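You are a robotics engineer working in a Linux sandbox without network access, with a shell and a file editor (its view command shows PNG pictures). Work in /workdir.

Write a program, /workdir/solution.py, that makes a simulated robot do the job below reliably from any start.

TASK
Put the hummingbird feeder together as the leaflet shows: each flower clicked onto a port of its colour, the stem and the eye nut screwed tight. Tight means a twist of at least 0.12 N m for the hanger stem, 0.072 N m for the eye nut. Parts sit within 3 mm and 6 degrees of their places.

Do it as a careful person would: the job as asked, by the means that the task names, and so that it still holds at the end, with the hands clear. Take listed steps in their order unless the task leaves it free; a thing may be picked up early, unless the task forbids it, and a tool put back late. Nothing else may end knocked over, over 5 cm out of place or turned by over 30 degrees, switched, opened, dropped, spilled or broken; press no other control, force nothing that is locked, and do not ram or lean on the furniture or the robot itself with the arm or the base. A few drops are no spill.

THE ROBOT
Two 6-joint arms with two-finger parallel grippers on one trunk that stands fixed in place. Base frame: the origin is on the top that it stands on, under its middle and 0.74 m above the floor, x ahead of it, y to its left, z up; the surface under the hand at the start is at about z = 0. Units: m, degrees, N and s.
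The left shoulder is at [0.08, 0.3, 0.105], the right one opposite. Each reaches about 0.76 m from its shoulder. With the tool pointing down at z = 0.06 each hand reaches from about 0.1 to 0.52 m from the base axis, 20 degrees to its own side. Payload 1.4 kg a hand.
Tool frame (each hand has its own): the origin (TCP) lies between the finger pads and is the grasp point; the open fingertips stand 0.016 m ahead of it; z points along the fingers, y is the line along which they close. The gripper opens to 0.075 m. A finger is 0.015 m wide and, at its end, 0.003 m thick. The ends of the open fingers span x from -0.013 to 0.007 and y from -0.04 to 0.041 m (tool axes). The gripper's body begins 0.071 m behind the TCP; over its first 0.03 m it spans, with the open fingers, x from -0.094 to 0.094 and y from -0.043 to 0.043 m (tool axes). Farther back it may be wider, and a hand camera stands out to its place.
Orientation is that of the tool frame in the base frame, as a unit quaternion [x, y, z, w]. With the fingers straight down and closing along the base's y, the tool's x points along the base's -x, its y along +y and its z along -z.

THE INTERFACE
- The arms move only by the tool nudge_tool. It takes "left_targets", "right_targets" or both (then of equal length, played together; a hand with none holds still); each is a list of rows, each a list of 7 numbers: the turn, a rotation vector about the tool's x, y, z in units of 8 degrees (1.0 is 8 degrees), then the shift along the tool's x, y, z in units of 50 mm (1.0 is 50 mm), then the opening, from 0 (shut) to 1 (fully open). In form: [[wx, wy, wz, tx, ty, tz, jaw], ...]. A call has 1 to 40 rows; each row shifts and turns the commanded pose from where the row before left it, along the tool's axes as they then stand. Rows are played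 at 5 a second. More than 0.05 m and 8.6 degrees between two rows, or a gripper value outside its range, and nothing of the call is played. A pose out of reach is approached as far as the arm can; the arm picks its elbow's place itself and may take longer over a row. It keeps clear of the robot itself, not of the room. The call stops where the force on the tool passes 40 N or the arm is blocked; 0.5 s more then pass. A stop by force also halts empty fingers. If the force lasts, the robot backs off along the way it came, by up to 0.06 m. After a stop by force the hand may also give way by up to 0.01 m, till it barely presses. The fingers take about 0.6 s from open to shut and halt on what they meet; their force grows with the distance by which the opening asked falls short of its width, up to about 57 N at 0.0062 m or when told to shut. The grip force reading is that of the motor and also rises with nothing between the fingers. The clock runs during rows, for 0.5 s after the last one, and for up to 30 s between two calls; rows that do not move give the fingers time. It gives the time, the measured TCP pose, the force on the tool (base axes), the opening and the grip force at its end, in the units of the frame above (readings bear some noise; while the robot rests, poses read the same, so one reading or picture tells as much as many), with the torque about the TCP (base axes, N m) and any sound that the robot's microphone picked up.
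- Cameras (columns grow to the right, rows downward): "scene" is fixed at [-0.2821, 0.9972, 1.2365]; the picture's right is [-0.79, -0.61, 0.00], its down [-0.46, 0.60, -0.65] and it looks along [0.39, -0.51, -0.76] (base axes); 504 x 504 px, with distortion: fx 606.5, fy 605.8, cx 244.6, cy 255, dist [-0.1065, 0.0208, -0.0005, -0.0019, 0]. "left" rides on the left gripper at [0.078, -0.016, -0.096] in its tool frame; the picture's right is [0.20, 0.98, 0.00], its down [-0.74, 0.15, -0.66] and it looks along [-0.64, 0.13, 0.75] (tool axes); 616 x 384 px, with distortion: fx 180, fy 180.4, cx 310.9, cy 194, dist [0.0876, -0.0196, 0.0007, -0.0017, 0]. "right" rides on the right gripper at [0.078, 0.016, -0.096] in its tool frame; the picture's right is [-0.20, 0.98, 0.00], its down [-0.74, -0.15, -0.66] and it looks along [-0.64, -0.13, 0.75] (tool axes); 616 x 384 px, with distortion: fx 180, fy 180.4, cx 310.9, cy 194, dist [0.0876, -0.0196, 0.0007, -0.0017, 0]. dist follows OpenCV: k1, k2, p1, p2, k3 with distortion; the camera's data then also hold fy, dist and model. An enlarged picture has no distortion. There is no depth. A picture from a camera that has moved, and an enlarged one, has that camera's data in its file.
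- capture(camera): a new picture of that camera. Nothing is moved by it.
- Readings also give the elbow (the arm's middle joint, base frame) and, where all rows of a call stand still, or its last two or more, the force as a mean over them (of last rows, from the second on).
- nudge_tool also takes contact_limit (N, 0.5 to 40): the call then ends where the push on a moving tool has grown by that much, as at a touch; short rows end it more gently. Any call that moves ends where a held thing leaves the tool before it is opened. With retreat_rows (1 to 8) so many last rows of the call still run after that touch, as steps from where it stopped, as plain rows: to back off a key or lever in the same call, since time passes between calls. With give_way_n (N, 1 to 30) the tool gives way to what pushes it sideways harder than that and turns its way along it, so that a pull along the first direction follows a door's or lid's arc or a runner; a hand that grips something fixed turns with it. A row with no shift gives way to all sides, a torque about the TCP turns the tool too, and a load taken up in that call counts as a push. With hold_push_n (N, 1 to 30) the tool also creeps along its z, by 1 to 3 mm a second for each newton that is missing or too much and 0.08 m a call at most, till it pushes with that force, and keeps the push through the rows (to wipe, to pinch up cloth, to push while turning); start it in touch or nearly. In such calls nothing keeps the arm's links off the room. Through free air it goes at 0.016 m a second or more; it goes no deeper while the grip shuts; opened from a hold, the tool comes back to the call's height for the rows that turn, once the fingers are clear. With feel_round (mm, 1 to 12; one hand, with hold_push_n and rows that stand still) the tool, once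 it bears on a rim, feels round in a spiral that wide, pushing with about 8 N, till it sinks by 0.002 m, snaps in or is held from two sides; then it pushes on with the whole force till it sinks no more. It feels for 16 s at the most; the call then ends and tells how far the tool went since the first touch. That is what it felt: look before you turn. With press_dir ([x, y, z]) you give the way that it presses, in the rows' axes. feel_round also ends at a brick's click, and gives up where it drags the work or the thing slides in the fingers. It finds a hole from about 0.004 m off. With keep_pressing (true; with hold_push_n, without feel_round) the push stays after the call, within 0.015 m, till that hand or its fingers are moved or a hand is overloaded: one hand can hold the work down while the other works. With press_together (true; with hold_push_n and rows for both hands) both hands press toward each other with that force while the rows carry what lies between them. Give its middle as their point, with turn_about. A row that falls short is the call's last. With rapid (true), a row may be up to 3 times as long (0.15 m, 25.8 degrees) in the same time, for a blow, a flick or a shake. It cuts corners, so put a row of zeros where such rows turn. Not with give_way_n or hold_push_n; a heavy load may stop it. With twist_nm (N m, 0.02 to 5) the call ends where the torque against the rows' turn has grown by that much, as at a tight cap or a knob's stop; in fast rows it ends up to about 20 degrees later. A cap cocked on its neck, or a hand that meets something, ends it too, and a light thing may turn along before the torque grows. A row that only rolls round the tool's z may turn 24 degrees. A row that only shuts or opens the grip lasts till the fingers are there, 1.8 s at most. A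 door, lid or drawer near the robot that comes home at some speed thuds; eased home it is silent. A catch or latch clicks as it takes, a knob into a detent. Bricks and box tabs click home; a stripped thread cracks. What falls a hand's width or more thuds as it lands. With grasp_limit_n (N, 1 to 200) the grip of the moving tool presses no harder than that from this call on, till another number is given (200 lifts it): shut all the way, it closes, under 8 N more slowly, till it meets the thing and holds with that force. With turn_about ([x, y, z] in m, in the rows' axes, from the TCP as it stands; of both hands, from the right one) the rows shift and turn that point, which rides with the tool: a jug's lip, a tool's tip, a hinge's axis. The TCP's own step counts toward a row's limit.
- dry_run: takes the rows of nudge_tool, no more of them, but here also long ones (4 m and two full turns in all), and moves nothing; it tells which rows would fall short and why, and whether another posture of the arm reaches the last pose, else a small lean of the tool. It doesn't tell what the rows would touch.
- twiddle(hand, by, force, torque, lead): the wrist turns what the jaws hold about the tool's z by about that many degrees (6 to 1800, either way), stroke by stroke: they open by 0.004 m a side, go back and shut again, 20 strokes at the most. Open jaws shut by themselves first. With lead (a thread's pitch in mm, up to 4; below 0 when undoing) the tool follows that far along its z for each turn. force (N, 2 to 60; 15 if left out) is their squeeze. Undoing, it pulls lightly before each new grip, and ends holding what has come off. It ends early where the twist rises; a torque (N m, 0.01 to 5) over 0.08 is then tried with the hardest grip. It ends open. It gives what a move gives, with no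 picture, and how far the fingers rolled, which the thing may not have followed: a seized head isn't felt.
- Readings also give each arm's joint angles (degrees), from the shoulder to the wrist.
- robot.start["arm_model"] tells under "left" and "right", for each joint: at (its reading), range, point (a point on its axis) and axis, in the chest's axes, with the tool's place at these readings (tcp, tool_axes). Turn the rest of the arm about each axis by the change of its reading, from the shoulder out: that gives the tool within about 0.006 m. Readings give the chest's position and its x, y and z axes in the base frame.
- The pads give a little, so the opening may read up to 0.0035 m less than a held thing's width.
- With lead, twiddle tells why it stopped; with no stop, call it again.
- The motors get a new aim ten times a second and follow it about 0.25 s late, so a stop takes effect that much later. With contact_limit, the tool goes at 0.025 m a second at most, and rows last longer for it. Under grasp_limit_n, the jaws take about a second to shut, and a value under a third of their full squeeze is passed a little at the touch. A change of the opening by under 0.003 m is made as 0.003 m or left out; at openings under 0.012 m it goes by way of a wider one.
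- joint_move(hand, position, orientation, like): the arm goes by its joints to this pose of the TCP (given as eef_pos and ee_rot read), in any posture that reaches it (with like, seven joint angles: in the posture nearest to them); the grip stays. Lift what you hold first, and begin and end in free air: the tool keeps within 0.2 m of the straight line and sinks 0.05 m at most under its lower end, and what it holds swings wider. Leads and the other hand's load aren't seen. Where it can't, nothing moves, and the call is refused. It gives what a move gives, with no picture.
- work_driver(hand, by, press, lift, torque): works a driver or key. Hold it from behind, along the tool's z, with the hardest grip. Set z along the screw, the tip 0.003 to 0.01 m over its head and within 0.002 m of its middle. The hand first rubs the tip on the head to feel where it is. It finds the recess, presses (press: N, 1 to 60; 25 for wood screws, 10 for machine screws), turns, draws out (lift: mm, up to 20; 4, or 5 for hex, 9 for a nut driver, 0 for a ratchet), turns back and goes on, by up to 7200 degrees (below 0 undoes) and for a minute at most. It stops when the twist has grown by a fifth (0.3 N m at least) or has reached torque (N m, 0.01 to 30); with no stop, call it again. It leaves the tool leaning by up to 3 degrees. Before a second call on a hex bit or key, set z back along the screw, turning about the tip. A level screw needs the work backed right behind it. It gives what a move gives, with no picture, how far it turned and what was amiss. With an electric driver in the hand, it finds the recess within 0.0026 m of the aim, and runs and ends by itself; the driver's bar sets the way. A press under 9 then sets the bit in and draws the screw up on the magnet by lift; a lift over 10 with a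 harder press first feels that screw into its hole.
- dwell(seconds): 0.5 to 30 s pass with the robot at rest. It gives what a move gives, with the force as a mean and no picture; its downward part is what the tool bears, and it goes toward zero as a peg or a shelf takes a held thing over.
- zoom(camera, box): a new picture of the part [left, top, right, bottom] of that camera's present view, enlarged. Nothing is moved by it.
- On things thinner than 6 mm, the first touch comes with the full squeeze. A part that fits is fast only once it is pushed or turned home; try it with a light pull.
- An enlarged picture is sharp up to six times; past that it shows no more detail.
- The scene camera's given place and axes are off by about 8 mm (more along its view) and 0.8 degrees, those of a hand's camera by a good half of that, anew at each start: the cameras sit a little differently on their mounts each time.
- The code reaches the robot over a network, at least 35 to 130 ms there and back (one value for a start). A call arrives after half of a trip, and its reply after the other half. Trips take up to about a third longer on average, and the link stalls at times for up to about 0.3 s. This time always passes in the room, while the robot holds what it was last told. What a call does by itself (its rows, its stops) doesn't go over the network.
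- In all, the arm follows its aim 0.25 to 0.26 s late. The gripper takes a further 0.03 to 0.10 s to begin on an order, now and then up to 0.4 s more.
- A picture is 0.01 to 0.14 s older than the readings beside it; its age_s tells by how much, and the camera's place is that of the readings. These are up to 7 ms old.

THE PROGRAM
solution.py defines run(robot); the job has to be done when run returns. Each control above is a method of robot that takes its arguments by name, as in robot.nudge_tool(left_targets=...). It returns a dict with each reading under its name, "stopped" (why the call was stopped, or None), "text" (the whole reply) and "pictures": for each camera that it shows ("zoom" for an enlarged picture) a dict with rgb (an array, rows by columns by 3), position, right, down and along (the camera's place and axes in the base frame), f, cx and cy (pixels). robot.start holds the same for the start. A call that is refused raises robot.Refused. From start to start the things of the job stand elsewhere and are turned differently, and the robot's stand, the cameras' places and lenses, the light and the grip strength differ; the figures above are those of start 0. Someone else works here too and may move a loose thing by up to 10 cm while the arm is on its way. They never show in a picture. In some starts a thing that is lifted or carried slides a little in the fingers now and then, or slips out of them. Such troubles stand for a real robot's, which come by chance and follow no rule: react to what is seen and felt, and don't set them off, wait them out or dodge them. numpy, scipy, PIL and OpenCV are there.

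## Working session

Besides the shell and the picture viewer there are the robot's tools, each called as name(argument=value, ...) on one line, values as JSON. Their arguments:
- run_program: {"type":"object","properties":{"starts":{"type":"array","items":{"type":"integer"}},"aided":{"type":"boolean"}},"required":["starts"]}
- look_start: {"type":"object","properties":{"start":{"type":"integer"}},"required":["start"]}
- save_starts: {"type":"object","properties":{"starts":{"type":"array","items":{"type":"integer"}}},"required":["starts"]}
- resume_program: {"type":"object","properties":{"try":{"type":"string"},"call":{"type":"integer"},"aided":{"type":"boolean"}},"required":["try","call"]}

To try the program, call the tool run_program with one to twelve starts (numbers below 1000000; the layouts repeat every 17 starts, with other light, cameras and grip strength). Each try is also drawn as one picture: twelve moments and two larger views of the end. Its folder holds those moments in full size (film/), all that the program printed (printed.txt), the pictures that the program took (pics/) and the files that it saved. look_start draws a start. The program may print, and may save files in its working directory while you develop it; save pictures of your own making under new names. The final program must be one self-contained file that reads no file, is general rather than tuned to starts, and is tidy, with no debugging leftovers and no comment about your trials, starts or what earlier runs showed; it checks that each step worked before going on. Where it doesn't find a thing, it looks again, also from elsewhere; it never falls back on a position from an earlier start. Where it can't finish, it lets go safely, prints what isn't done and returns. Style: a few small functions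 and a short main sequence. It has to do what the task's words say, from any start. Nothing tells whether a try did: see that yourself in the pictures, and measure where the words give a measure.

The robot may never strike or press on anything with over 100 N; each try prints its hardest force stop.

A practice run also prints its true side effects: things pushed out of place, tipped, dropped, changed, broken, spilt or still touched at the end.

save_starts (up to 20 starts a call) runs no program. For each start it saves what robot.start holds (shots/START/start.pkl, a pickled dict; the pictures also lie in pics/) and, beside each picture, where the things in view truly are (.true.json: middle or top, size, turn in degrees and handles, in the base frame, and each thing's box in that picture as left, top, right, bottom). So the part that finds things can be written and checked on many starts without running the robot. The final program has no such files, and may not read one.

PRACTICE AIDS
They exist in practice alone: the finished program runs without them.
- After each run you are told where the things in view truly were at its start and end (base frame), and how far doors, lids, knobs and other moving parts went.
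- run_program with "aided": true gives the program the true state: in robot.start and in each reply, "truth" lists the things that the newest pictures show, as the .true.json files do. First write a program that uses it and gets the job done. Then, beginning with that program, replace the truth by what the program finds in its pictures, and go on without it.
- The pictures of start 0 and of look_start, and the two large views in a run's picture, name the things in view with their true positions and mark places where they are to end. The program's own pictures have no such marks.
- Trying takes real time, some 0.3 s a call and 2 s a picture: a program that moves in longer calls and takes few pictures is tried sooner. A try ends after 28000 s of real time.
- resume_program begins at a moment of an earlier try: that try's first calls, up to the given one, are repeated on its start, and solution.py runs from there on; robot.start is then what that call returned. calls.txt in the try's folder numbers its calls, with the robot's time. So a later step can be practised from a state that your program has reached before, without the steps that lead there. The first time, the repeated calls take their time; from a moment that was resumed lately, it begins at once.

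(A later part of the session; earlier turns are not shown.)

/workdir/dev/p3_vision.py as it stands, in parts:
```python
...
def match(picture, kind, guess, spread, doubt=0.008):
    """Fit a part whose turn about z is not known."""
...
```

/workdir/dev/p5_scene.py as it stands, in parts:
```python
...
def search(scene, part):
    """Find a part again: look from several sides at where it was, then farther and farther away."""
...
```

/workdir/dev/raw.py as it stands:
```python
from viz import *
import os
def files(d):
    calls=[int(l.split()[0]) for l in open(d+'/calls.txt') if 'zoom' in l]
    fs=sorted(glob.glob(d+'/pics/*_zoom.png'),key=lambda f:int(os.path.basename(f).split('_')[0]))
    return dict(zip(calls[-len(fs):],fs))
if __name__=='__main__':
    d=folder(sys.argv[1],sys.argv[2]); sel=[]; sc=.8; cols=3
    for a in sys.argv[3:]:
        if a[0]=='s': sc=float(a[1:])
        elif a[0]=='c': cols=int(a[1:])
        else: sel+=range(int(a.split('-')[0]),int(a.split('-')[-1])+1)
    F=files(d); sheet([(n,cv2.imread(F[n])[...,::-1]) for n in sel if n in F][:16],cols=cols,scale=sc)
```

run_program(starts=[17,18,19,20,21,22,23,24,25,28,30,31])

```text
start 17: the program ran to its end; ended at 1501 s after 1282 calls; force stops 0; side effects: hfeed flower4 is still touched; picture: runs/023_start17/film.png
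truly, at the start (base frame, m): nectar basin middle [0.288, 0.194, 0.042], turned -93.0 degrees; perch ring middle [0.297, 0.489, 0.006], turned -83.0 degrees; feeder cover middle [0.279, -0.076, 0.011], turned -96.0 degrees; sealing ring middle [0.01, 0.469, 0.004], turned -52.0 degrees; rain guard middle [0.457, 0.111, 0.014], turned -86.0 degrees; ant moat middle [0.441, -0.027, 0.013], turned -74.0 degrees; yellow feeding flower middle [0.575, -0.065, 0.006], turned 72.0 degrees; yellow feeding flower middle [0.327, -0.225, 0.006], turned -50.0 degrees; white feeding flower middle [0.155, 0.148, 0.006], turned -115.0 degrees; yellow feeding flower middle [0.457, -0.183, 0.006], turned 39.0 degrees; white feeding flower middle [0.069, 0.102, 0.006], turned -110.0 degrees; hanger stem middle [0.295, 0.66, 0.061], turned -90.0 degrees; eye nut middle [0.425, 0.733, 0.013], turned 108.0 degrees; leaflet middle [0.614, 0.452, 0.133], turned -85.0 degrees; notched upright middle [0.365, -0.715, 0.043], turned -82.0 degrees
truly, at the end (base frame, m): nectar basin middle [0.249, 0.023, 0.042], turned -149.0 degrees; perch ring middle [0.249, 0.023, 0.036], turned 150.0 degrees; feeder cover middle [0.248, 0.024, 0.053], turned 148.0 degrees; sealing ring middle [0.01, 0.469, 0.004], turned -52.0 degrees; rain guard middle [0.457, 0.111, 0.014], turned -86.0 degrees; ant moat middle [0.441, -0.027, 0.013], turned -74.0 degrees; yellow feeding flower middle [0.575, -0.065, 0.006], turned 72.0 degrees; yellow feeding flower middle [0.344, -0.298, 0.006], turned -70.0 degrees; white feeding flower middle [0.155, 0.148, 0.006], turned -115.0 degrees; yellow feeding flower middle [0.28, -0.023, 0.061], turned 98.0 degrees; white feeding flower middle [0.069, 0.102, 0.006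], turned -110.0 degrees; hanger stem middle [0.295, 0.66, 0.061], turned -90.0 degrees; eye nut middle [0.425, 0.733, 0.013], turned 108.0 degrees; leaflet middle [0.614, 0.452, 0.133], turned -85.0 degrees
oves.items()}, **options)
  File "solution.py", line 1396, in call
    if DEV['t'] > MAXT: raise RuntimeError('too long')
                        ^^^^^^^^^^^^^^^^^^^^^^^^^^^^^^
RuntimeError: too long

last CK 3 fails 6 real 3795 cpu 79 rss 195

start 18: the program ran to its end; ended at 1502 s after 1254 calls; force stops 0; side effects: hfeed seal is still touched; picture: runs/023_start18/film.png
truly, at the start (base frame, m): nectar basin middle [0.258, -0.185, 0.042], turned 174.0 degrees; perch ring middle [0.245, 0.098, 0.006], turned 172.0 degrees; feeder cover middle [0.123, -0.473, 0.011], turned -96.0 degrees; sealing ring middle [0.307, 0.342, 0.004], turned 32.0 degrees; rain guard middle [0.455, -0.381, 0.014], turned -57.0 degrees; ant moat middle [0.183, -0.672, 0.013], turned -84.0 degrees; yellow feeding flower middle [0.319, -0.56, 0.006], turned 1.0 degrees; white feeding flower middle [0.34, -0.649, 0.006], turned -96.0 degrees; yellow feeding flower middle [0.293, -0.474, 0.006], turned -79.0 degrees; white feeding flower middle [0.406, -0.65, 0.006], turned -8.0 degrees; yellow feeding flower middle [0.499, -0.606, 0.006], turned 159.0 degrees; white feeding flower middle [0.136, -0.337, 0.006], turned -126.0 degrees; hanger stem middle [0.333, 0.266, 0.061], turned -93.0 degrees; eye nut middle [0.419, 0.038, 0.013], turned -1.0 degrees; leaflet middle [0.585, 0.007, 0.133], turned -101.0 degrees
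truly, at the end (base frame, m): nectar basin middle [0.249, 0.023, 0.042], turned -160.0 degrees; perch ring middle [0.25, 0.024, 0.036], turned 162.0 degrees; feeder cover middle [0.249, 0.022, 0.053], turned 27.0 degrees; sealing ring middle [0.248, 0.018, 0.091], turned -52.0 degrees; rain guard middle [0.455, -0.381, 0.014], turned -57.0 degrees; ant moat middle [0.183, -0.672, 0.013], turned -84.0 degrees; white feeding flower middle [0.301, 0.02, 0.054], turned -10.0 degrees; yellow feeding flower middle [0.277, 0.067, 0.054], turned 139.0 degrees; hanger stem middle [0.333, 0.266, 0.061], turned -93.0 degrees; eye nut middle [0.419, 0.038, 0.013], turned -1.0 degrees; leaflet middle [0.585, 0.007, 0.133], turned -101.0 degrees
oves.items()}, **options)
  File "solution.py", line 1396, in call
    if DEV['t'] > MAXT: raise RuntimeError('too long')
                        ^^^^^^^^^^^^^^^^^^^^^^^^^^^^^^
RuntimeError: too long

last CK 9 fails 2 real 3971 cpu 80 rss 195

start 19: the program ran to its end; ended at 1502 s after 1018 calls; force stops 0; side effects: none; picture: runs/023_start19/film.png
truly, at the start (base frame, m): nectar basin middle [0.274, 0.04, 0.042], turned -68.0 degrees; perch ring middle [0.303, 0.274, 0.006], turned 89.0 degrees; feeder cover middle [0.278, -0.187, 0.011], turned 91.0 degrees; sealing ring middle [0.144, 0.43, 0.004], turned -49.0 degrees; rain guard middle [0.551, -0.089, 0.014], turned -136.0 degrees; ant moat middle [0.412, -0.296, 0.013], turned -16.0 degrees; yellow feeding flower middle [0.435, -0.421, 0.006], turned -79.0 degrees; white feeding flower middle [0.151, -0.265, 0.006], turned 47.0 degrees; yellow feeding flower middle [0.212, -0.308, 0.006], turned -4.0 degrees; white feeding flower middle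 [0.537, -0.29, 0.006], turned -71.0 degrees; yellow feeding flower middle [0.221, -0.372, 0.006], turned -177.0 degrees; white feeding flower middle [0.101, -0.061, 0.006], turned 81.0 degrees; hanger stem middle [0.308, 0.418, 0.061], turned -119.0 degrees; eye nut middle [0.231, 0.486, 0.013], turned 149.0 degrees; leaflet middle [0.574, 0.27, 0.133], turned -100.0 degrees
truly, at the end (base frame, m): nectar basin middle [0.236, 0.015, 0.042], turned -114.0 degrees; perch ring middle [0.237, 0.016, 0.036], turned -17.0 degrees; feeder cover middle [0.237, 0.015, 0.053], turned 47.0 degrees; sealing ring middle [0.236, 0.015, 0.068], turned 166.0 degrees; rain guard middle [0.237, 0.015, 0.142], turned -101.0 degrees; ant moat middle [0.236, 0.015, 0.169], turned 38.0 degrees; yellow feeding flower middle [0.275, -0.021, 0.054], turned -164.0 degrees; yellow feeding flower middle [0.248, 0.066, 0.054], turned 171.0 degrees; white feeding flower middle [0.287, 0.03, 0.054], turned 65.0 degrees; hanger stem middle [0.236, 0.015, 0.132], turned 99.0 degrees; eye nut middle [0.341, 0.299, 0.013], turned 90.0 degrees; leaflet middle [0.574, 0.27, 0.133], turned -100.0 degrees
oves.items()}, **options)
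  File "solution.py", line 1396, in call
    if DEV['t'] > MAXT: raise RuntimeError('too long')
                        ^^^^^^^^^^^^^^^^^^^^^^^^^^^^^^
RuntimeError: too long

last CK 14 fails 5 real 2844 cpu 60 rss 166

start 20: the program ran to its end; ended at 1501 s after 1171 calls; force stops 0; side effects: hfeed flower3 is still touched; picture: runs/023_start20/film.png
truly, at the start (base frame, m): nectar basin middle [0.365, -0.157, 0.042], turned -179.0 degrees; perch ring middle [0.24, 0.104, 0.006], turned 82.0 degrees; feeder cover middle [0.232, -0.418, 0.011], turned -53.0 degrees; sealing ring middle [0.452, 0.136, 0.004], turned -126.0 degrees; rain guard middle [0.587, -0.308, 0.014], turned 75.0 degrees; ant moat middle [0.5, -0.454, 0.013], turned 171.0 degrees; yellow feeding flower middle [0.18, -0.578, 0.006], turned 147.0 degrees; white feeding flower middle [0.245, -0.696, 0.006], turned 165.0 degrees; yellow feeding flower middle [0.406, -0.496, 0.006], turned 154.0 degrees; white feeding flower middle [0.494, -0.595, 0.006], turned -105.0 degrees; yellow feeding flower middle [0.601, -0.483, 0.006], turned -34.0 degrees; white feeding flower middle [0.199, -0.639, 0.006], turned 139.0 degrees; hanger stem middle [0.427, 0.22, 0.061], turned -84.0 degrees; eye nut middle [0.351, 0.331, 0.013], turned -173.0 degrees; leaflet middle [0.603, 0.032, 0.133], turned -86.0 degrees
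truly, at the end (base frame, m): nectar basin middle [0.227, 0.028, 0.042], turned 149.0 degrees; perch ring middle [0.228, 0.028, 0.036], turned -6.0 degrees; feeder cover middle [0.227, 0.029, 0.053], turned 12.0 degrees; sealing ring middle [0.452, 0.136, 0.004], turned -126.0 degrees; rain guard middle [0.587, -0.308, 0.014], turned 75.0 degrees; ant moat middle [0.5, -0.454, 0.013], turned 171.0 degrees; yellow feeding flower middle [0.238, -0.023, 0.054], turned -142.0 degrees; white feeding flower middle [0.245, -0.696, 0.006], turned 165.0 degrees; yellow feeding flower middle [0.177, 0.046, 0.054], turned -134.0 degrees; white feeding flower middle [0.226, 0.096, 0.064], turned -9.0 degrees; yellow feeding flower middle [0.267, 0.064, 0.054], turned 90.0 degrees; white feeding flower middle [0.187, -0.006, 0.054], turned -113.0 degrees; hanger stem middle [0.427, 0.22, 0.061], turned -84.0 degrees; eye nut middle [0.351, 0.331, 0.013], turned -173.0 degrees; leaflet middle [0.603, 0.032, 0.133], turned -86.0 degrees
oves.items()}, **options)
  File "solution.py", line 1396, in call
    if DEV['t'] > MAXT: raise RuntimeError('too long')
                        ^^^^^^^^^^^^^^^^^^^^^^^^^^^^^^
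RuntimeError: too long

last CK 7 fails 4 real 3955 cpu 78 rss 195

start 21: the program ran to its end; ended at 1501 s after 1042 calls; force stops 0; side effects: none; picture: runs/023_start21/film.png
truly, at the start (base frame, m): nectar basin middle [0.278, -0.224, 0.042], turned -87.0 degrees; perch ring middle [0.301, 0.008, 0.006], turned -76.0 degrees; feeder cover middle [0.235, -0.45, 0.011], turned -70.0 degrees; sealing ring middle [0.123, -0.054, 0.004], turned 161.0 degrees; rain guard middle [0.462, -0.369, 0.014], turned -95.0 degrees; ant moat middle [0.418, -0.504, 0.013], turned -79.0 degrees; yellow feeding flower middle [0.401, -0.589, 0.006], turned 157.0 degrees; white feeding flower middle [0.113, -0.589, 0.006], turned 178.0 degrees; yellow feeding flower middle [0.291, -0.688, 0.006], turned -142.0 degrees; white feeding flower middle [0.043, -0.443, 0.006], turned 107.0 degrees; yellow feeding flower middle [0.278, -0.611, 0.006], turned 2.0 degrees; white feeding flower middle [0.444, -0.67, 0.006], turned 65.0 degrees; hanger stem middle [0.218, 0.206, 0.061], turned -129.0 degrees; eye nut middle [0.061, 0.106, 0.013], turned -164.0 degrees; leaflet middle [0.571, -0.076, 0.133], turned -89.0 degrees
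truly, at the end (base frame, m): nectar basin middle [0.26, 0.031, 0.042], turned -66.0 degrees; perch ring middle [0.26, 0.031, 0.036], turned -92.0 degrees; feeder cover middle [0.261, 0.031, 0.053], turned 6.0 degrees; sealing ring middle [0.256, 0.057, 0.052], turned -160.0 degrees; rain guard middle [0.26, 0.031, 0.142], turned -15.0 degrees; ant moat middle [0.26, 0.032, 0.169], turned 4.0 degrees; white feeding flower middle [0.255, 0.084, 0.054], turned -131.0 degrees; yellow feeding flower middle [0.303, 0.063, 0.054], turned -49.0 degrees; white feeding flower middle [0.218, 0.0, 0.054], turned -81.0 degrees; yellow feeding flower middle [0.212, 0.053, 0.054], turned 112.0 degrees; eye nut middle [0.098, 0.152, 0.021], turned 170.0 degrees
oves.items()}, **options)
  File "solution.py", line 1396, in call
    if DEV['t'] > MAXT: raise RuntimeError('too long')
                        ^^^^^^^^^^^^^^^^^^^^^^^^^^^^^^
RuntimeError: too long

last CK 14 fails 5 real 2940 cpu 58 rss 166

start 22: the program ran to its end; ended at 404 s after 297 calls; force stops 0; side effects: hfeed flower0 is still touched; picture: runs/023_start22/film.png
truly, at the start (base frame, m): nectar basin middle [0.257, 0.265, 0.042], turned -97.0 degrees; perch ring middle [0.136, 0.527, 0.006], turned 65.0 degrees; feeder cover middle [0.185, 0.057, 0.011], turned -103.0 degrees; sealing ring middle [0.031, 0.749, 0.004], turned -169.0 degrees; rain guard middle [0.522, 0.183, 0.014], turned 138.0 degrees; ant moat middle [0.454, 0.007, 0.013], turned 89.0 degrees; yellow feeding flower middle [0.304, -0.275, 0.006], turned 73.0 degrees; white feeding flower middle [0.252, -0.17, 0.006], turned -89.0 degrees; yellow feeding flower middle [0.333, -0.064, 0.006], turned 46.0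 degrees; white feeding flower middle [0.259, -0.081, 0.006], turned -89.0 degrees; yellow feeding flower middle [0.141, -0.117, 0.006], turned 165.0 degrees; white feeding flower middle [0.419, -0.205, 0.006], turned 9.0 degrees; hanger stem middle [0.322, 0.574, 0.061], turned -96.0 degrees; eye nut middle [0.387, 0.729, 0.013], turned -171.0 degrees; leaflet middle [0.558, 0.52, 0.133], turned -89.0 degrees; notched upright middle [0.315, -0.665, 0.043], turned -82.0 degrees
truly, at the end (base frame, m): nectar basin middle [0.257, 0.072, 0.042], turned -146.0 degrees; perch ring middle [0.256, 0.073, 0.036], turned -71.0 degrees; feeder cover middle [0.256, 0.073, 0.053], turned -90.0 degrees; sealing ring middle [0.031, 0.749, 0.004], turned -169.0 degrees; rain guard middle [0.522, 0.183, 0.014], turned 138.0 degrees; ant moat middle [0.454, 0.007, 0.013], turned 89.0 degrees; yellow feeding flower middle [0.277, 0.026, 0.082], turned 57.0 degrees; white feeding flower middle [0.252, -0.17, 0.006], turned -89.0 degrees; yellow feeding flower middle [0.362, -0.309, 0.006], turned 139.0 degrees; white feeding flower middle [0.259, -0.081, 0.006], turned -89.0 degrees; yellow feeding flower middle [0.305, -0.348, 0.006], turned 94.0 degrees; white feeding flower middle [0.419, -0.205, 0.006], turned 9.0 degrees; hanger stem middle [0.322, 0.574, 0.061], turned -96.0 degrees; eye nut middle [0.387, 0.729, 0.013], turned -171.0 degrees; leaflet middle [0.558, 0.52, 0.133], turned -89.0 degrees
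^^^
  File "solution.py", line 1445, in g
    r = f(*a, **k)
  File "solution.py", line 1218, in click
    raise Failed("the flower does not click on")
<run_path>.Failed: the flower does not click on

last CK 3 fails 6 real 843 cpu 32 rss 166

start 23: the program ran to its end; ended at 189 s after 142 calls; force stops 0; side effects: hfeed cover is still touched; hfeed flower4 is still touched; picture: runs/023_start23/film.png
truly, at the start (base frame, m): nectar basin middle [0.243, -0.113, 0.042], turned -169.0 degrees; perch ring middle [0.305, 0.149, 0.006], turned -169.0 degrees; feeder cover middle [0.224, -0.349, 0.011], turned -103.0 degrees; sealing ring middle [0.07, 0.049, 0.004], turned -76.0 degrees; rain guard middle [0.422, -0.28, 0.014], turned -91.0 degrees; ant moat middle [0.556, -0.466, 0.013], turned 136.0 degrees; yellow feeding flower middle [0.208, -0.51, 0.006], turned -169.0 degrees; white feeding flower middle [0.354, -0.42, 0.006], turned 2.0 degrees; yellow feeding flower middle [0.239, -0.604, 0.006], turned -29.0 degrees; white feeding flower middle [0.423, -0.433, 0.006], turned -144.0 degrees; yellow feeding flower middle [0.596, -0.221, 0.006], turned -34.0 degrees; white feeding flower middle [0.438, -0.085, 0.006], turned -121.0 degrees; hanger stem middle [0.342, 0.315, 0.061], turned -96.0 degrees; eye nut middle [0.048, 0.136, 0.013], turned 145.0 degrees; leaflet middle [0.626, 0.071, 0.133], turned -88.0 degrees
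truly, at the end (base frame, m): nectar basin middle [0.241, 0.019, 0.042], turned -157.0 degrees; perch ring middle [0.24, 0.019, 0.036], turned -150.0 degrees; feeder cover middle [0.24, 0.018, 0.053], turned -8.0 degrees; sealing ring middle [0.07, 0.049, 0.004], turned -76.0 degrees; rain guard middle [0.422, -0.28, 0.014], turned -91.0 degrees; ant moat middle [0.556, -0.466, 0.013], turned 136.0 degrees; yellow feeding flower middle [0.208, -0.51, 0.006], turned -169.0 degrees; white feeding flower middle [0.354, -0.42, 0.006], turned 2.0 degrees; yellow feeding flower middle [0.239, -0.604, 0.006], turned -29.0 degrees; white feeding flower middle [0.423, -0.433, 0.006], turned -144.0 degrees; yellow feeding flower middle [0.212, 0.062, 0.054], turned 22.0 degrees; white feeding flower middle [0.438, -0.085, 0.006], turned -121.0 degrees; hanger stem middle [0.342, 0.315, 0.061], turned -96.0 degrees; eye nut middle [0.048, 0.136, 0.013], turned 145.0 degrees; leaflet middle [0.626, 0.071, 0.133], turned -88.0 degrees
           ~~~~~~~~~~~~^^
Refused: row 1 steps farther than a row can; nothing moved

last CK 3 fails 0 real 418 cpu 25 rss 166

start 24: the program ran to its end; ended at 1500 s after 1238 calls; force stops 0; side effects: hfeed flower4 is still touched; picture: runs/023_start24/film.png
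truly, at the start (base frame, m): nectar basin middle [0.175, -0.111, 0.042], turned -91.0 degrees; perch ring middle [0.29, 0.176, 0.006], turned 2.0 degrees; feeder cover middle [0.269, -0.325, 0.011], turned 97.0 degrees; rain guard middle [0.445, -0.234, 0.014], turned -96.0 degrees; ant moat middle [0.547, -0.392, 0.013], turned -11.0 degrees; yellow feeding flower middle [0.112, -0.536, 0.006], turned -24.0 degrees; white feeding flower middle [0.122, -0.394, 0.006], turned -13.0 degrees; yellow feeding flower middle [0.232, -0.509, 0.006], turned -81.0 degrees; white feeding flower middle [0.56, -0.227, 0.006], turned 47.0 degrees; yellow feeding flower middle [0.339, -0.508, 0.006], turned 154.0 degrees; white feeding flower middle [0.405, -0.462, 0.006], turned -52.0 degrees; hanger stem middle [0.248, 0.346, 0.061], turned -122.0 degrees; eye nut middle [0.125, 0.116, 0.013], turned -149.0 degrees; leaflet middle [0.584, 0.073, 0.133], turned -99.0 degrees
truly, at the end (base frame, m): nectar basin middle [0.262, 0.017, 0.042], turned -154.0 degrees; perch ring middle [0.262, 0.019, 0.036], turned -104.0 degrees; feeder cover middle [0.261, 0.017, 0.053], turned -5.0 degrees; sealing ring middle [0.146, 0.215, 0.004], turned 148.0 degrees; rain guard middle [0.445, -0.234, 0.014], turned -96.0 degrees; ant moat middle [0.547, -0.392, 0.013], turned -11.0 degrees; yellow feeding flower middle [0.112, -0.536, 0.006], turned -24.0 degrees; white feeding flower middle [0.122, -0.394, 0.006], turned -13.0 degrees; yellow feeding flower middle [0.257, -0.036, 0.054], turned -42.0 degrees; white feeding flower middle [0.56, -0.227, 0.006], turned 47.0 degrees; yellow feeding flower middle [0.224, 0.044, 0.07], turned -134.0 degrees; white feeding flower middle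 [0.405, -0.462, 0.006], turned -52.0 degrees; hanger stem middle [0.248, 0.346, 0.061], turned -122.0 degrees; eye nut middle [0.125, 0.116, 0.013], turned -149.0 degrees; leaflet middle [0.584, 0.073, 0.133], turned -99.0 degrees
oves.items()}, **options)
  File "solution.py", line 1396, in call
    if DEV['t'] > MAXT: raise RuntimeError('too long')
                        ^^^^^^^^^^^^^^^^^^^^^^^^^^^^^^
RuntimeError: too long

last CK 4 fails 4 real 3480 cpu 75 rss 194

start 25: the program ran to its end; ended at 401 s after 296 calls; force stops 0; side effects: hfeed flower4 is still touched; picture: runs/023_start25/film.png
truly, at the start (base frame, m): nectar basin middle [0.324, 0.216, 0.042], turned -106.0 degrees; perch ring middle [0.206, 0.494, 0.006], turned -4.0 degrees; feeder cover middle [0.204, -0.026, 0.011], turned 130.0 degrees; sealing ring middle [0.282, 0.725, 0.004], turned 33.0 degrees; rain guard middle [0.591, 0.073, 0.014], turned -134.0 degrees; ant moat middle [0.337, -0.304, 0.013], turned -46.0 degrees; yellow feeding flower middle [0.553, -0.189, 0.006], turned 82.0 degrees; white feeding flower middle [0.404, 0.032, 0.006], turned 149.0 degrees; yellow feeding flower middle [0.164, -0.178, 0.006], turned 5.0 degrees; yellow feeding flower middle [0.55, -0.043, 0.006], turned 83.0 degrees; white feeding flower middle [0.478, -0.061, 0.006], turned -112.0 degrees; hanger stem middle [0.391, 0.586, 0.061], turned -53.0 degrees; eye nut middle [0.343, 0.682, 0.013], turned -147.0 degrees; leaflet middle [0.624, 0.444, 0.133], turned -89.0 degrees; notched upright middle [0.365, -0.715, 0.043], turned -82.0 degrees
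truly, at the end (base frame, m): nectar basin middle [0.25, 0.015, 0.042], turned -147.0 degrees; perch ring middle [0.249, 0.015, 0.036], turned -119.0 degrees; feeder cover middle [0.251, 0.015, 0.053], turned 130.0 degrees; sealing ring middle [0.282, 0.725, 0.004], turned 33.0 degrees; rain guard middle [0.591, 0.073, 0.014], turned -134.0 degrees; ant moat middle [0.337, -0.304, 0.013], turned -46.0 degrees; white feeding flower middle [0.404, 0.032, 0.006], turned 149.0 degrees; yellow feeding flower middle [0.26, -0.037, 0.054], turned 7.0 degrees; yellow feeding flower middle [0.3, 0.062, 0.057], turned 131.0 degrees; white feeding flower middle [0.478, -0.061, 0.006], turned -112.0 degrees; hanger stem middle [0.391, 0.586, 0.061], turned -53.0 degrees; eye nut middle [0.343, 0.682, 0.013], turned -147.0 degrees; leaflet middle [0.624, 0.444, 0.133], turned -89.0 degrees
           ~~~~~~~~~~~~^^
Refused: row 1 steps farther than a row can; nothing moved

last CK 4 fails 0 real 884 cpu 60 rss 195

start 28: the program ran to its end; ended at 1501 s after 1113 calls; force stops 0; side effects: none; picture: runs/023_start28/film.png
truly, at the start (base frame, m): nectar basin middle [0.27, -0.088, 0.042], turned -74.0 degrees; perch ring middle [0.289, 0.192, 0.006], turned -57.0 degrees; feeder cover middle [0.302, -0.322, 0.011], turned -166.0 degrees; sealing ring middle [0.379, 0.397, 0.004], turned 32.0 degrees; rain guard middle [0.495, -0.226, 0.014], turned -151.0 degrees; ant moat middle [0.563, -0.379, 0.013], turned 56.0 degrees; yellow feeding flower middle [0.121, -0.185, 0.006], turned -72.0 degrees; white feeding flower middle [0.266, -0.462, 0.006], turned -41.0 degrees; yellow feeding flower middle [0.256, -0.546, 0.006], turned -150.0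 degrees; white feeding flower middle [0.206, -0.6, 0.006], turned 64.0 degrees; yellow feeding flower middle [0.473, -0.515, 0.006], turned -167.0 degrees; white feeding flower middle [0.051, -0.452, 0.006], turned -24.0 degrees; hanger stem middle [0.29, 0.369, 0.061], turned -72.0 degrees; eye nut middle [0.476, 0.159, 0.013], turned 132.0 degrees; leaflet middle [0.625, 0.092, 0.133], turned -91.0 degrees
truly, at the end (base frame, m): nectar basin middle [0.255, 0.022, 0.042], turned -84.0 degrees; perch ring middle [0.255, 0.021, 0.036], turned -81.0 degrees; feeder cover middle [0.256, 0.021, 0.053], turned -132.0 degrees; sealing ring middle [0.255, 0.022, 0.068], turned -55.0 degrees; rain guard middle [0.255, 0.021, 0.142], turned -97.0 degrees; ant moat middle [0.255, 0.022, 0.169], turned 112.0 degrees; yellow feeding flower middle [0.217, 0.057, 0.054], turned -95.0 degrees; hanger stem middle [0.255, 0.022, 0.132], turned -162.0 degrees; eye nut middle [0.354, 0.295, 0.013], turned 93.0 degrees
oves.items()}, **options)
  File "solution.py", line 1396, in call
    if DEV['t'] > MAXT: raise RuntimeError('too long')
                        ^^^^^^^^^^^^^^^^^^^^^^^^^^^^^^
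RuntimeError: too long

last CK 14 fails 3 real 3387 cpu 54 rss 166

start 30: the program ran to its end; ended at 1141 s after 770 calls; force stops 1, the hardest at 40 N; side effects: none; picture: runs/023_start30/film.png
truly, at the start (base frame, m): nectar basin middle [0.305, -0.193, 0.042], turned -100.0 degrees; perch ring middle [0.331, 0.079, 0.006], turned -85.0 degrees; feeder cover middle [0.331, -0.415, 0.011], turned 90.0 degrees; sealing ring middle [0.073, 0.052, 0.004], turned 75.0 degrees; rain guard middle [0.577, -0.472, 0.014], turned -117.0 degrees; ant moat middle [0.298, -0.56, 0.013], turned -34.0 degrees; yellow feeding flower middle [0.168, -0.621, 0.006], turned 97.0 degrees; white feeding flower middle [0.415, -0.583, 0.006], turned -149.0 degrees; yellow feeding flower middle [0.245, -0.64, 0.006], turned 13.0 degrees; white feeding flower middle [0.178, -0.437, 0.006], turned -60.0 degrees; yellow feeding flower middle [0.019, -0.43, 0.006], turned 49.0 degrees; white feeding flower middle [0.535, -0.259, 0.006], turned 112.0 degrees; hanger stem middle [0.36, 0.244, 0.061], turned -67.0 degrees; eye nut middle [0.265, 0.258, 0.013], turned -80.0 degrees; leaflet middle [0.601, 0.017, 0.133], turned -96.0 degrees
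truly, at the end (base frame, m): nectar basin middle [0.241, 0.02, 0.042], turned -32.0 degrees; perch ring middle [0.24, 0.019, 0.036], turned -13.0 degrees; feeder cover middle [0.24, 0.021, 0.053], turned -178.0 degrees; sealing ring middle [0.216, 0.03, 0.052], turned 89.0 degrees; rain guard middle [0.241, 0.021, 0.142], turned -56.0 degrees; ant moat middle [0.241, 0.019, 0.169], turned 57.0 degrees; yellow feeding flower middle [0.287, -0.004, 0.054], turned 141.0 degrees; white feeding flower middle [0.242, -0.032, 0.054], turned 10.0 degrees; yellow feeding flower middle [0.195, -0.007, 0.054], turned 136.0 degrees; white feeding flower middle [0.194, 0.046, 0.054], turned -155.0 degrees; hanger stem middle [0.241, 0.02, 0.132], turned -174.0 degrees
lution.py", line 1473, in _fi
    if DEV['fails']>MAXFAIL: raise RuntimeError('too many failures')
                             ^^^^^^^^^^^^^^^^^^^^^^^^^^^^^^^^^^^^^^^
RuntimeError: too many failures

last CK 14 fails 7 real 2480 cpu 49 rss 166

start 31: the program ran to its end; ended at 267 s after 226 calls; force stops 0; side effects: none; picture: runs/023_start31/film.png
truly, at the start (base frame, m): nectar basin middle [0.238, 0.277, 0.042], turned 93.0 degrees; perch ring middle [0.284, 0.498, 0.006], turned -85.0 degrees; feeder cover middle [0.236, 0.03, 0.011], turned -125.0 degrees; sealing ring middle [0.283, 0.771, 0.004], turned -117.0 degrees; rain guard middle [0.52, 0.136, 0.014], turned 26.0 degrees; ant moat middle [0.249, -0.223, 0.013], turned 153.0 degrees; yellow feeding flower middle [0.279, -0.121, 0.006], turned -152.0 degrees; white feeding flower middle [0.137, -0.118, 0.006], turned -119.0 degrees; yellow feeding flower middle [0.161, -0.233, 0.006], turned 67.0 degrees;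 white feeding flower middle [0.385, 0.055, 0.006], turned -104.0 degrees; white feeding flower middle [-0.001, 0.082, 0.006], turned -77.0 degrees; hanger stem middle [0.251, 0.681, 0.061], turned -103.0 degrees; eye nut middle [0.029, 0.645, 0.013], turned 165.0 degrees; leaflet middle [0.54, 0.486, 0.133], turned -95.0 degrees; notched upright middle [0.315, -0.665, 0.043], turned -82.0 degrees; green treat drum middle [0.205, -0.675, 0.019], turned -83.0 degrees
truly, at the end (base frame, m): nectar basin middle [0.229, 0.025, 0.042], turned 47.0 degrees; perch ring middle [0.229, 0.026, 0.036], turned -172.0 degrees; feeder cover middle [0.228, 0.025, 0.053], turned -133.0 degrees; sealing ring middle [0.283, 0.771, 0.004], turned -117.0 degrees; rain guard middle [0.52, 0.136, 0.014], turned 26.0 degrees; ant moat middle [0.249, -0.223, 0.013], turned 153.0 degrees; white feeding flower middle [0.137, -0.118, 0.006], turned -119.0 degrees; yellow feeding flower middle [0.19, 0.062, 0.054], turned 86.0 degrees; white feeding flower middle [0.385, 0.055, 0.006], turned -104.0 degrees; yellow feeding flower middle [0.027, -0.159, 0.006], turned -4.0 degrees; white feeding flower middle [-0.001, 0.082, 0.006], turned -77.0 degrees; hanger stem middle [0.251, 0.681, 0.061], turned -103.0 degrees; eye nut middle [0.029, 0.645, 0.013], turned 165.0 degrees; leaflet middle [0.54, 0.486, 0.133], turned -95.0 degrees
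olution.py", line 1445, in g
    r = f(*a, **k)
  File "solution.py", line 1067, in pick
    raise Failed("the %s was not caught" % part.kind.name)
<run_path>.Failed: the yellow flower was not caught

last CK 5 fails 6 real 539 cpu 28 rss 166
```

```bash
cd /workdir/runs; cat > ../dev/sm.py <<'E'
import sys,glob,re
for d in sorted(glob.glob(f'/workdir/runs/{int(sys.argv[1]):03d}_start*')):
    s=d.split('start')[1]
    if sys.argv[2:] and s not in sys.argv[2:]: continue
    out=[]; taps=0; lean=''
    for l in open(d+'/log.txt'):
        m=re.match(r'\[(\d+) (\d+)s\] (.*)',l)
        if not m: continue
        n,t,x=m.groups()
        if x.startswith('tap'): taps+=1
        if x.startswith('picked'): lean=re.search(r' (l|r)\w+ \[',x)[1]+x.split()[-1]
        if x.startswith('CK'): out.append(f"{x.split()[1]}({lean}{'t%d'%taps if taps>1 else ''})"); taps=0; lean=''
        if x.startswith('FAILED'): out.append(f"<{n} {lean} t{taps} {x[12:][:40]}>"); taps=0
        if x.startswith('FOUND'): out.append(f"[{n} F]")
        if '~' in x and 'snap' not in x: out.append(f"~{n}:"+re.sub(r'  ~ nudge_tool (None )?','',x)[:34])
    print(s,t+'s',' '.join(out),'\n')
E
python3 ../dev/sm.py 23 | cut -c1-900
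```

```text
17 1501s 0() ~79:stopped in row 3 (left hand): the  <79 l1 t0 perch ring slipped out of the fingers> [81 F] 1(l1) 2(l1) 3(l0) ~363:right hand out of reach, approache <365 r1 t14 of the right arm's reach> ~563:right hand out of reach, approache <563 r1 t10 of the right arm's reach> <789 r1 t13 of the right arm's reach> <1025 r1 t12 of the right arm's reach> ~1220:right hand out of reach, approache <1222 r1 t12 of the right arm's reach> 

18 1502s 0() 1(r1) 2(r0) 3(r7) 4(r0t12) 5(r0) <713 r31 t16 yellow flower does not go on> 6(r1) ~756:stopped in row 14 (right hand): th ~758:right hand out of reach, approache 7(r23) 8(r16t10) <1185 r24 t16 white flower does not go on> 9(r0t2) 

19 1502s 0() 1(l0) 2(r7) 3(l7) 4(r0) 5(r1t2) 6(r0t5) 7(l1t2) ~338:right hand out of reach, approache ~340:right hand out of reach, approache ~341:right hand out of reach, approache ~342:right hand out of reach, approache ~343:right hand out of reach, approache <346  t0 white flower was not caught> ~347:stopped in row 3 (right hand): the 8(r9) 9(r24t2) 10(l1) 11(l15) 12() 13(r31) 14(r24) <626 l9 t0 basin is not where it was> <730 l9 t0 basin cannot be found> <828 l9 t0 basin cannot be found> <926 l9 t0 basin cannot be found> 

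20 1501s 0() 1(r1) 2(r0) 3(r1) 4(r0t7) 5(r1t7) <368 r33 t1 flower does not click on> 6(r1t8) <749 r1 t16 of the right arm's reach> <965 r0 t16 white flower does not go on> 7(r1t5) <1107 r32 t1 flower does not click on> 

21 1501s 0() 1(r1) 2(r0) 3(r7) 4(r16) 5(r0) 6(r16) ~175:stopped in row 23 (right hand): th 7(r0) 8(r0) <465 r32 t16 white flower does not go on> 9(r0) 10(l1) 11(l8) 12() 13(r33) 14(r24) ~694:stopped in row 7 (left hand): the  <694 l32 t0 eye nut slipped out of the fingers> ~744:right hand out of reach, approache <809 l32 t0 eye nut cannot be found> ~860:right hand out of reach, approache <925 l32 t0 eye nut cannot be found> ~976:right hand out of reach, approache <1041 l32 t0 eye nut cannot be found> 

22 404s 0() 1(l1) 2(l0) 3(l1) <128 r0 t1 flower does not click on> <160 r0 t1 flower does not click on> <192 r0 t1 flower does not click on> <228 r0 t1 flower does not click on> <258 r0 t1 flower does not click on> <297 r0 t1 flower does not click on> 

23 188s 0() 1(l1) 2(r0) 3(r7) ~141:stopped in row 4 (right hand): the 

24 1500s 0() 1(l1t2) 2(r0t12) 3(r1) <563 r0 t16 yellow flower does not go on> 4(r0t8) ~911:right hand out of reach, approache <911 r0 t12 of the right arm's reach> ~1048:right hand out of reach, approache <1048 r0 t7 of the right arm's reach> ~1217:right hand out of reach, approache <1217 r0 t8 of the right arm's reach> 

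25 401s 0() 1(l0) 2(l0) 3(l1) 4(r1t7) ~295:stopped in row 4 (right hand): the 

28 1501s 0() 1(l2) 2(r0) 3(r1) 4(r1) <315 r1 t11 of the right arm's reach> 5(r1) <670 r15 t16 yellow flower does not go on> 6(r16) 7(r1) 8(r1) 9(r1) 10(l1t2) 11(l15) 12() 13(r24) 14(r24) <1021 l8 t0 basin is not where it was> 

30 1141s 0() 1(r1) 2(r1) 3(r0) ~105:right hand out of reach, approache ~110:right hand out of reach, approache 4(r0) 5(r1) 6(r8) <228 r8 t1 flower does not click on> 7(r1) 8(r1) 9(r16) 10(r0t2) 11(l7t3) 12() <529 r32 t0 basin is not where it was> [536 F] 13(r24) 14(r24) <612 l24 t1 of the left arm's reach> ~652:left hand out of reach, approached <652 l24 t1 of the left arm's reach> ~655:stopped in row 1 (left hand): the  <670 l23 t0 basin is not where it was> ~671:stopped in row 24 (left hand): the <671 l23 t0 eye nut slipped out of the fingers> <770 l23 t0 basin cannot be found> 

31 267s 0() 1(l0) 2(l0) 3(l0) 4(r1) ~125:stopped in row 7 (right hand): the ~127:right hand out of reach, approache 5(r0) ~152:stopped in row 10 (right hand): th ~154:right hand out of reach, approache ~156:right hand out of reach, approache ~157:right hand out of reach, approache ~158:right hand out of reach, approache ~159:right hand out of reach, approache <162  t0 yellow flower was not caught> ~165:right hand out of reach, approache ~167:right hand out of reach, approache <173  t0 yellow flower was not caught> ~178:right hand out of reach, approache ~180:right hand out of reach, approache ~182:right hand out of reach, approache <188  t0 yellow flower was not caught> ~193:right hand out of reach, approache ~195:right hand out of reach, approache <200  t0 yellow flower was not caught> ~207:right hand out of reach, approache ~209:right hand out of reach, approache ~211:right hand out of
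```

```bash
cd /workdir/runs; cat > ../dev/lg.sh <<'E'
#!/bin/bash
# lg.sh run start from to [filter]
awk -v a=$3 -v b=$4 '{n=substr($1,2)+0} n>=a && n<=b' /workdir/runs/$(printf %03d $1)_start$2/log.txt | grep -v -E "${5:-zzzz}" | sed 's/  */ /g; s/\[ /[/g; s/\. /.0 /g; s/\.\]/.0]/g' | cut -c1-${W:-130}
E
chmod +x ../dev/lg.sh; ../dev/lg.sh 23 22 95 162; echo; ../dev/lg.sh 23 17 130 200 'held'
```

```text
[96 130s] picked basin left [251.6 270.4] lean 1
[97 133s] travel left [-51.0 15.0 5.0 -20.0 -1.0 -8.0] lean 1
[101 137s] look basin True [253.4 77.9 2.0 ] tilt [-0.4 0.6]
[101 137s] put down
[101 137s] CK 3 centre_feeder real 299 cpu 24
[102 142s] travel left [45.0 -10.0 8.0 -10.0 0.0 0.0] lean 11
[103 145s] travel right [38.0 30.0 -9.0 -21.0 -0.0 -25.0] lean 0
[104 145s] look yellow flower True [325.1 -61.5 -0.6] tilt [-0.0 0.0]
[106 146s] look yellow flower True [324.2 -61.8 0.2] tilt [-0.0 0.0]
[112 154s] held 1.00 width 26.2 [2.0 -1.0 18.6] tilt [-0.2 -0.1]
[112 154s] picked yellow flower right [327.4 -61.9] lean 0
[113 158s] travel right [63.0 32.0 -20.0 -12.0 -1.0 -77.0] lean 1
[114 158s] held 1.00 width 26.2 [2.1 -1.1 18.6] tilt [0.0 1.2]
[114 158s] look basin True [247.4 76.5 0.8] tilt [-1.2 0.4]
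[114 158s] bring right [63.0 33.0 -20.0 -12.0 -1.0 -77.0] lean 1 w 26.2
[116 159s] held 1.00 width 26.2 [2.1 -1.1 18.6] tilt [-0.5 -1.6]
[116 159s] look basin True [250.1 76.0 1.9] tilt [-1.0 0.3]
[118 162s] creep [-0.9 -2.0 15.1] tilt [0.1 -0.4] F [1.5, 0.8, 2.1]
[119 162s] held 1.00 width 26.2 [2.1 -1.0 18.6] tilt [-0.6 0.1]
[119 162s] look basin True [247.9 77.1 1.3] tilt [-1.1 0.3]
[120 164s] creep [-0.6 0.2 10.9] tilt [0.1 -0.2] F [0.7, 0.9, 2.8]
[121 165s] creep [0.2 0.3 9.4] tilt [-0.0 -0.2] F [0.7, 0.5, 1.3]
[121 165s] aligned [0.0 0.0] [0.2 0.3 9.4] tilt [-0.0 -0.2] F [0.7, 0.5, 1.3]
[122 166s] tap [0.0 -0.1 3.6] tilt [-0.0 0.1] F [0.1, -0.5, 1.9]
[123 168s] press 9 [-0.5 -1.1 0.8] tilt [0.2 0.5] F [2.7, 2.0, 13.4]
[124 170s] press 16 [-1.0 -1.4 -0.1] tilt [0.3 0.5] F [1.7, -0.7, 17.5]
[125 171s] press 23 [-2.8 -1.1 -2.1] tilt [0.8 0.6] F [0.3, -0.8, 22.9]
[126 172s] press 29 [-3.9 -1.4 -6.1] tilt [1.4 0.7] F [0.9, 0.8, 27.5]
[128 176s] FAILED: the flower does not click on
[129 181s] travel right [42.0 31.0 -9.0 -23.0 -1.0 4.0] lean 0
[130 183s] slid [-54.6 -184.6 -54.7] tilt [0.3 -1.3] F [-1.0, -0.3, 1.8]
[133 185s] look yellow flower True [326.6 -62.4 0.7] tilt [-0.0 -0.0]
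[133 185s] put down
[134 188s] travel right [38.0 28.0 -7.0 -22.0 -0.0 -28.0] lean 0
[135 188s] look yellow flower True [326.5 -59.2 -0.3] tilt [-0.0 0.0]
[137 190s] look yellow flower True [324.2 -58.3 -1.2] tilt [-0.0 0.0]
[144 198s] held 1.00 width 26.3 [-1.2 -1.0 17.8] tilt [-0.1 -0.1]
[144 198s] picked yellow flower right [326.5 -58.6] lean 0
[145 201s] travel right [52.0 32.0 -20.0 -13.0 -1.0 -61.0] lean 1
[146 201s] held 1.00 width 26.3 [-1.1 -1.0 17.9] tilt [-1.0 0.1]
[146 201s] look basin True [250.6 76.0 0.2] tilt [-1.2 0.1]
[146 201s] bring right [52.0 33.0 -21.0 -12.0 -1.0 -61.0] lean 1 w 26.3
[148 202s] held 1.00 width 26.3 [-1.0 -1.0 17.9] tilt [-0.7 -1.9]
[148 202s] look basin True [251.4 75.8 0.4] tilt [-1.1 -0.0 ]
[150 205s] creep [-0.8 -2.6 17.3] tilt [-0.1 -0.3] F [-0.2, -0.7, 2.1]
[151 205s] held 1.00 width 26.3 [-1.0 -1.1 17.9] tilt [-0.9 -0.3]
[151 205s] look basin True [248.6 76.7 -0.9] tilt [-1.1 0.2]
[152 207s] creep [-0.8 -0.0 11.0 ] tilt [0.0 0.1] F [0.8, 0.0, 2.1]
[153 208s] creep [0.1 0.3 10.7] tilt [-0.1 0.1] F [0.4, 0.2, 2.6]
[153 208s] aligned [0.0 0.0] [0.1 0.3 10.7] tilt [-0.1 0.1] F [0.4, 0.2, 2.6]
[154 209s] tap [-0.5 0.3 2.5] tilt [0.1 -0.0 ] F [0.3, 0.3, 7.1]
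[155 211s] press 9 [-1.0 -0.1 1.3] tilt [0.2 0.2] F [0.0, -1.0, 12.4]
[156 212s] press 16 [-1.2 0.0 0.4] tilt [0.3 0.2] F [-0.7, -1.8, 18.0]
[157 214s] press 23 [-2.9 0.2 -1.6] tilt [0.8 0.2] F [-0.7, -1.6, 25.6]
[158 215s] press 29 [-3.8 0.4 -5.7] tilt [1.2 0.3] F [0.0, -0.3, 29.3]
[160 220s] FAILED: the flower does not click on
[161 223s] travel right [43.0 31.0 -9.0 -23.0 -1.0 7.0] lean 1
[162 225s] slid [-52.8 -89.9 -53.4] tilt [0.1 -0.7] F [-0.1, 0.1, 1.5]

[130 182s] look basin True [287.9 193.8 1.5] tilt [-0.1 0.4]
[130 182s] CK 2 mount cover real 418 cpu 57
[131 183s] travel left [-25.0 6.0 9.0 -14.0 -0.0 -3.0] lean 1
[132 183s] look basin True [288.1 193.7 1.5] tilt [-0.1 0.5]
[134 185s] look basin True [287.8 193.7 1.0 ] tilt [-0.1 0.1]
[137 189s] picked basin left [287.8 193.7] lean 0
[138 192s] travel left [-58.0 25.0 -8.0 -15.0 -0.0 -25.0] lean 1
[142 196s] look basin True [251.9 17.8 1.7] tilt [0.1 0.4]
[142 196s] put down
[142 196s] CK 3 centre_feeder real 452 cpu 57
[143 200s] travel left [45.0 -10.0 8.0 -10.0 0.0 0.0] lean 14
[144 203s] travel right [15.0 13.0 18.0 -31.0 1.0 7.0] lean 1
[145 203s] look yellow flower True [324.6 -228.1 0.3] tilt [-0.0 -0.0]
[147 204s] look yellow flower True [325.3 -228.9 -0.1] tilt [-0.0 -0.0]
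[154 212s] picked yellow flower right [320.3 -230.0 ] lean 1
[155 216s] travel right [65.0 28.0 -11.0 -18.0 2.0 -3.0] lean 2
[156 216s] look basin True [248.0 13.7 1.9] tilt [-0.0 -0.9]
[156 216s] bring right [65.0 28.0 -11.0 -19.0 3.0 -3.0] lean 2 w 26.4
[158 217s] look basin True [249.6 13.0 2.8] tilt [-0.0 -0.9]
[160 220s] creep [-1.1 0.6 16.1] tilt [-0.7 0.7] F [-1.6, -0.9, 1.3]
[161 220s] look basin True [249.5 13.0 2.1] tilt [-0.0 -0.6]
[162 222s] creep [-0.6 -0.4 14.5] tilt [-0.8 0.8] F [0.2, 0.3, 5.9]
[163 223s] creep [-0.5 -0.4 14.3] tilt [-0.8 0.9] F [0.9, 1.4, 8.2]
[163 223s] aligned [0.0 0.0] [-0.5 -0.4 14.3] tilt [-0.8 0.9] F [0.9, 1.4, 8.2]
[164 224s] tap [-0.3 -0.5 13.5] tilt [-0.8 1.1] F [1.1, 1.2, 13.7]
[165 226s] press 9 [-0.3 -0.6 12.1] tilt [-0.6 1.1] F [1.5, 1.6, 22.5]
[166 228s] click False [0.1 -1.0 13.4] tilt [-0.6 1.5] F [1.5, 0.3, 13.3]
[169 230s] look basin True [248.8 12.1 2.9] tilt [0.0 -0.6]
[171 234s] creep [-2.0 -1.6 20.8] tilt [6.8 -1.6] F [1.1, -0.4, -2.1]
[172 234s] look basin True [249.5 13.7 3.1] tilt [-0.2 -0.7]
[173 235s] creep [-1.6 -1.4 20.8] tilt [6.7 -1.6] F [0.9, 1.4, -1.1]
[174 237s] creep [-1.0 -2.4 20.8] tilt [6.8 -1.5] F [0.0, 0.2, -2.3]
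[176 238s] look basin True [249.2 12.3 2.8] tilt [0.0 -0.7]
[178 241s] creep [-1.1 1.2 16.7] tilt [-0.9 0.7] F [-0.3, 0.2, 1.2]
[179 241s] look basin True [248.9 13.0 2.2] tilt [0.0 -0.6]
[180 243s] creep [-0.6 1.7 13.7] tilt [-1.0 0.8] F [-0.6, -0.3, 4.7]
[181 244s] creep [-0.3 1.5 13.6] tilt [-1.0 0.6] F [1.0, 1.0, 7.0]
[181 244s] aligned [-0.6 0.5] [-0.3 1.5 13.6] tilt [-1.0 0.6] F [1.0, 1.0, 7.0]
[182 246s] tap [-0.2 1.1 13.2] tilt [-1.0 1.0] F [2.0, 2.7, 15.0]
[183 247s] press 9 [-0.2 1.4 12.1] tilt [-1.0 1.2] F [-0.4, -0.7, 20.6]
[184 249s] click False [-0.2 1.3 13.2] tilt [-1.1 1.3] F [0.7, 0.6, 13.8]
[187 251s] look basin True [249.2 12.7 3.0 ] tilt [-0.1 -0.7]
[189 255s] creep [-0.9 -3.8 18.9] tilt [5.3 -1.1] F [0.5, -0.4, -2.6]
[190 255s] look basin True [249.5 13.9 3.0 ] tilt [-0.3 -0.7]
[191 256s] creep [-1.0 -3.1 19.2] tilt [5.1 -1.2] F [1.2, -0.4, -2.3]
[192 257s] creep [-1.0 -3.2 19.4] tilt [5.1 -1.2] F [0.3, 0.2, -1.6]
[194 258s] look basin True [249.3 12.7 3.0 ] tilt [-0.1 -0.7]
[196 262s] creep [-0.9 -1.1 15.7] tilt [-0.6 0.6] F [-0.4, -0.6, 0.8]
[197 262s] look basin True [249.5 12.8 2.1] tilt [-0.2 -0.5]
[198 263s] creep [-0.4 -1.0 14.0 ] tilt [-0.6 0.5] F [0.8, 1.0, 6.5]
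[199 265s] creep [-0.3 -1.2 13.8] tilt [-0.6 0.4] F [2.0, 2.7, 10.6]
[199 265s] aligned [0.1 -1.1] [-0.3 -1.2 13.8] tilt [-0.6 0.4] F [2.0, 2.7, 10.6]
[200 266s] tap [0.0 -1.8 13.2] tilt [0.1 1.4] F [1.6, 2.7, 15.3]
```

```bash
cd /workdir/dev; python3 ov.py 23 22 106 112 119 137 144 151 s0.7 c3; cp /tmp/a.png /tmp/b.png; python3 ov.py 23 17 147 154 156 161 169 197 s0.7 c3; python3 -c "
import cv2,numpy as np; cv2.imwrite('/tmp/a.png',np.vstack([cv2.imread('/tmp/b.png'),cv2.imread('/tmp/a.png')]))"; ./lg.sh 23 17 145 170 'look|creep|tap|press'
```

```text
[154 212s] held 1.00 width 26.4 [6.3 -1.6 18.8] tilt [0.9 0.2]
[154 212s] picked yellow flower right [320.3 -230.0 ] lean 1
[155 216s] travel right [65.0 28.0 -11.0 -18.0 2.0 -3.0] lean 2
[156 216s] held 1.00 width 26.4 [6.5 -1.7 18.8] tilt [0.1 -0.6]
[156 216s] bring right [65.0 28.0 -11.0 -19.0 3.0 -3.0] lean 2 w 26.4
[158 217s] held 1.00 width 26.4 [6.5 -1.6 18.8] tilt [0.2 -1.8]
[161 220s] held 1.00 width 26.4 [6.4 -1.6 18.8] tilt [0.6 -1.6]
[163 223s] aligned [0.0 0.0] [-0.5 -0.4 14.3] tilt [-0.8 0.9] F [0.9, 1.4, 8.2]
[166 228s] click False [0.1 -1.0 13.4] tilt [-0.6 1.5] F [1.5, 0.3, 13.3]
[169 230s] held 1.00 width 26.4 [6.3 -1.6 18.8] tilt [1.5 -0.8]
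```

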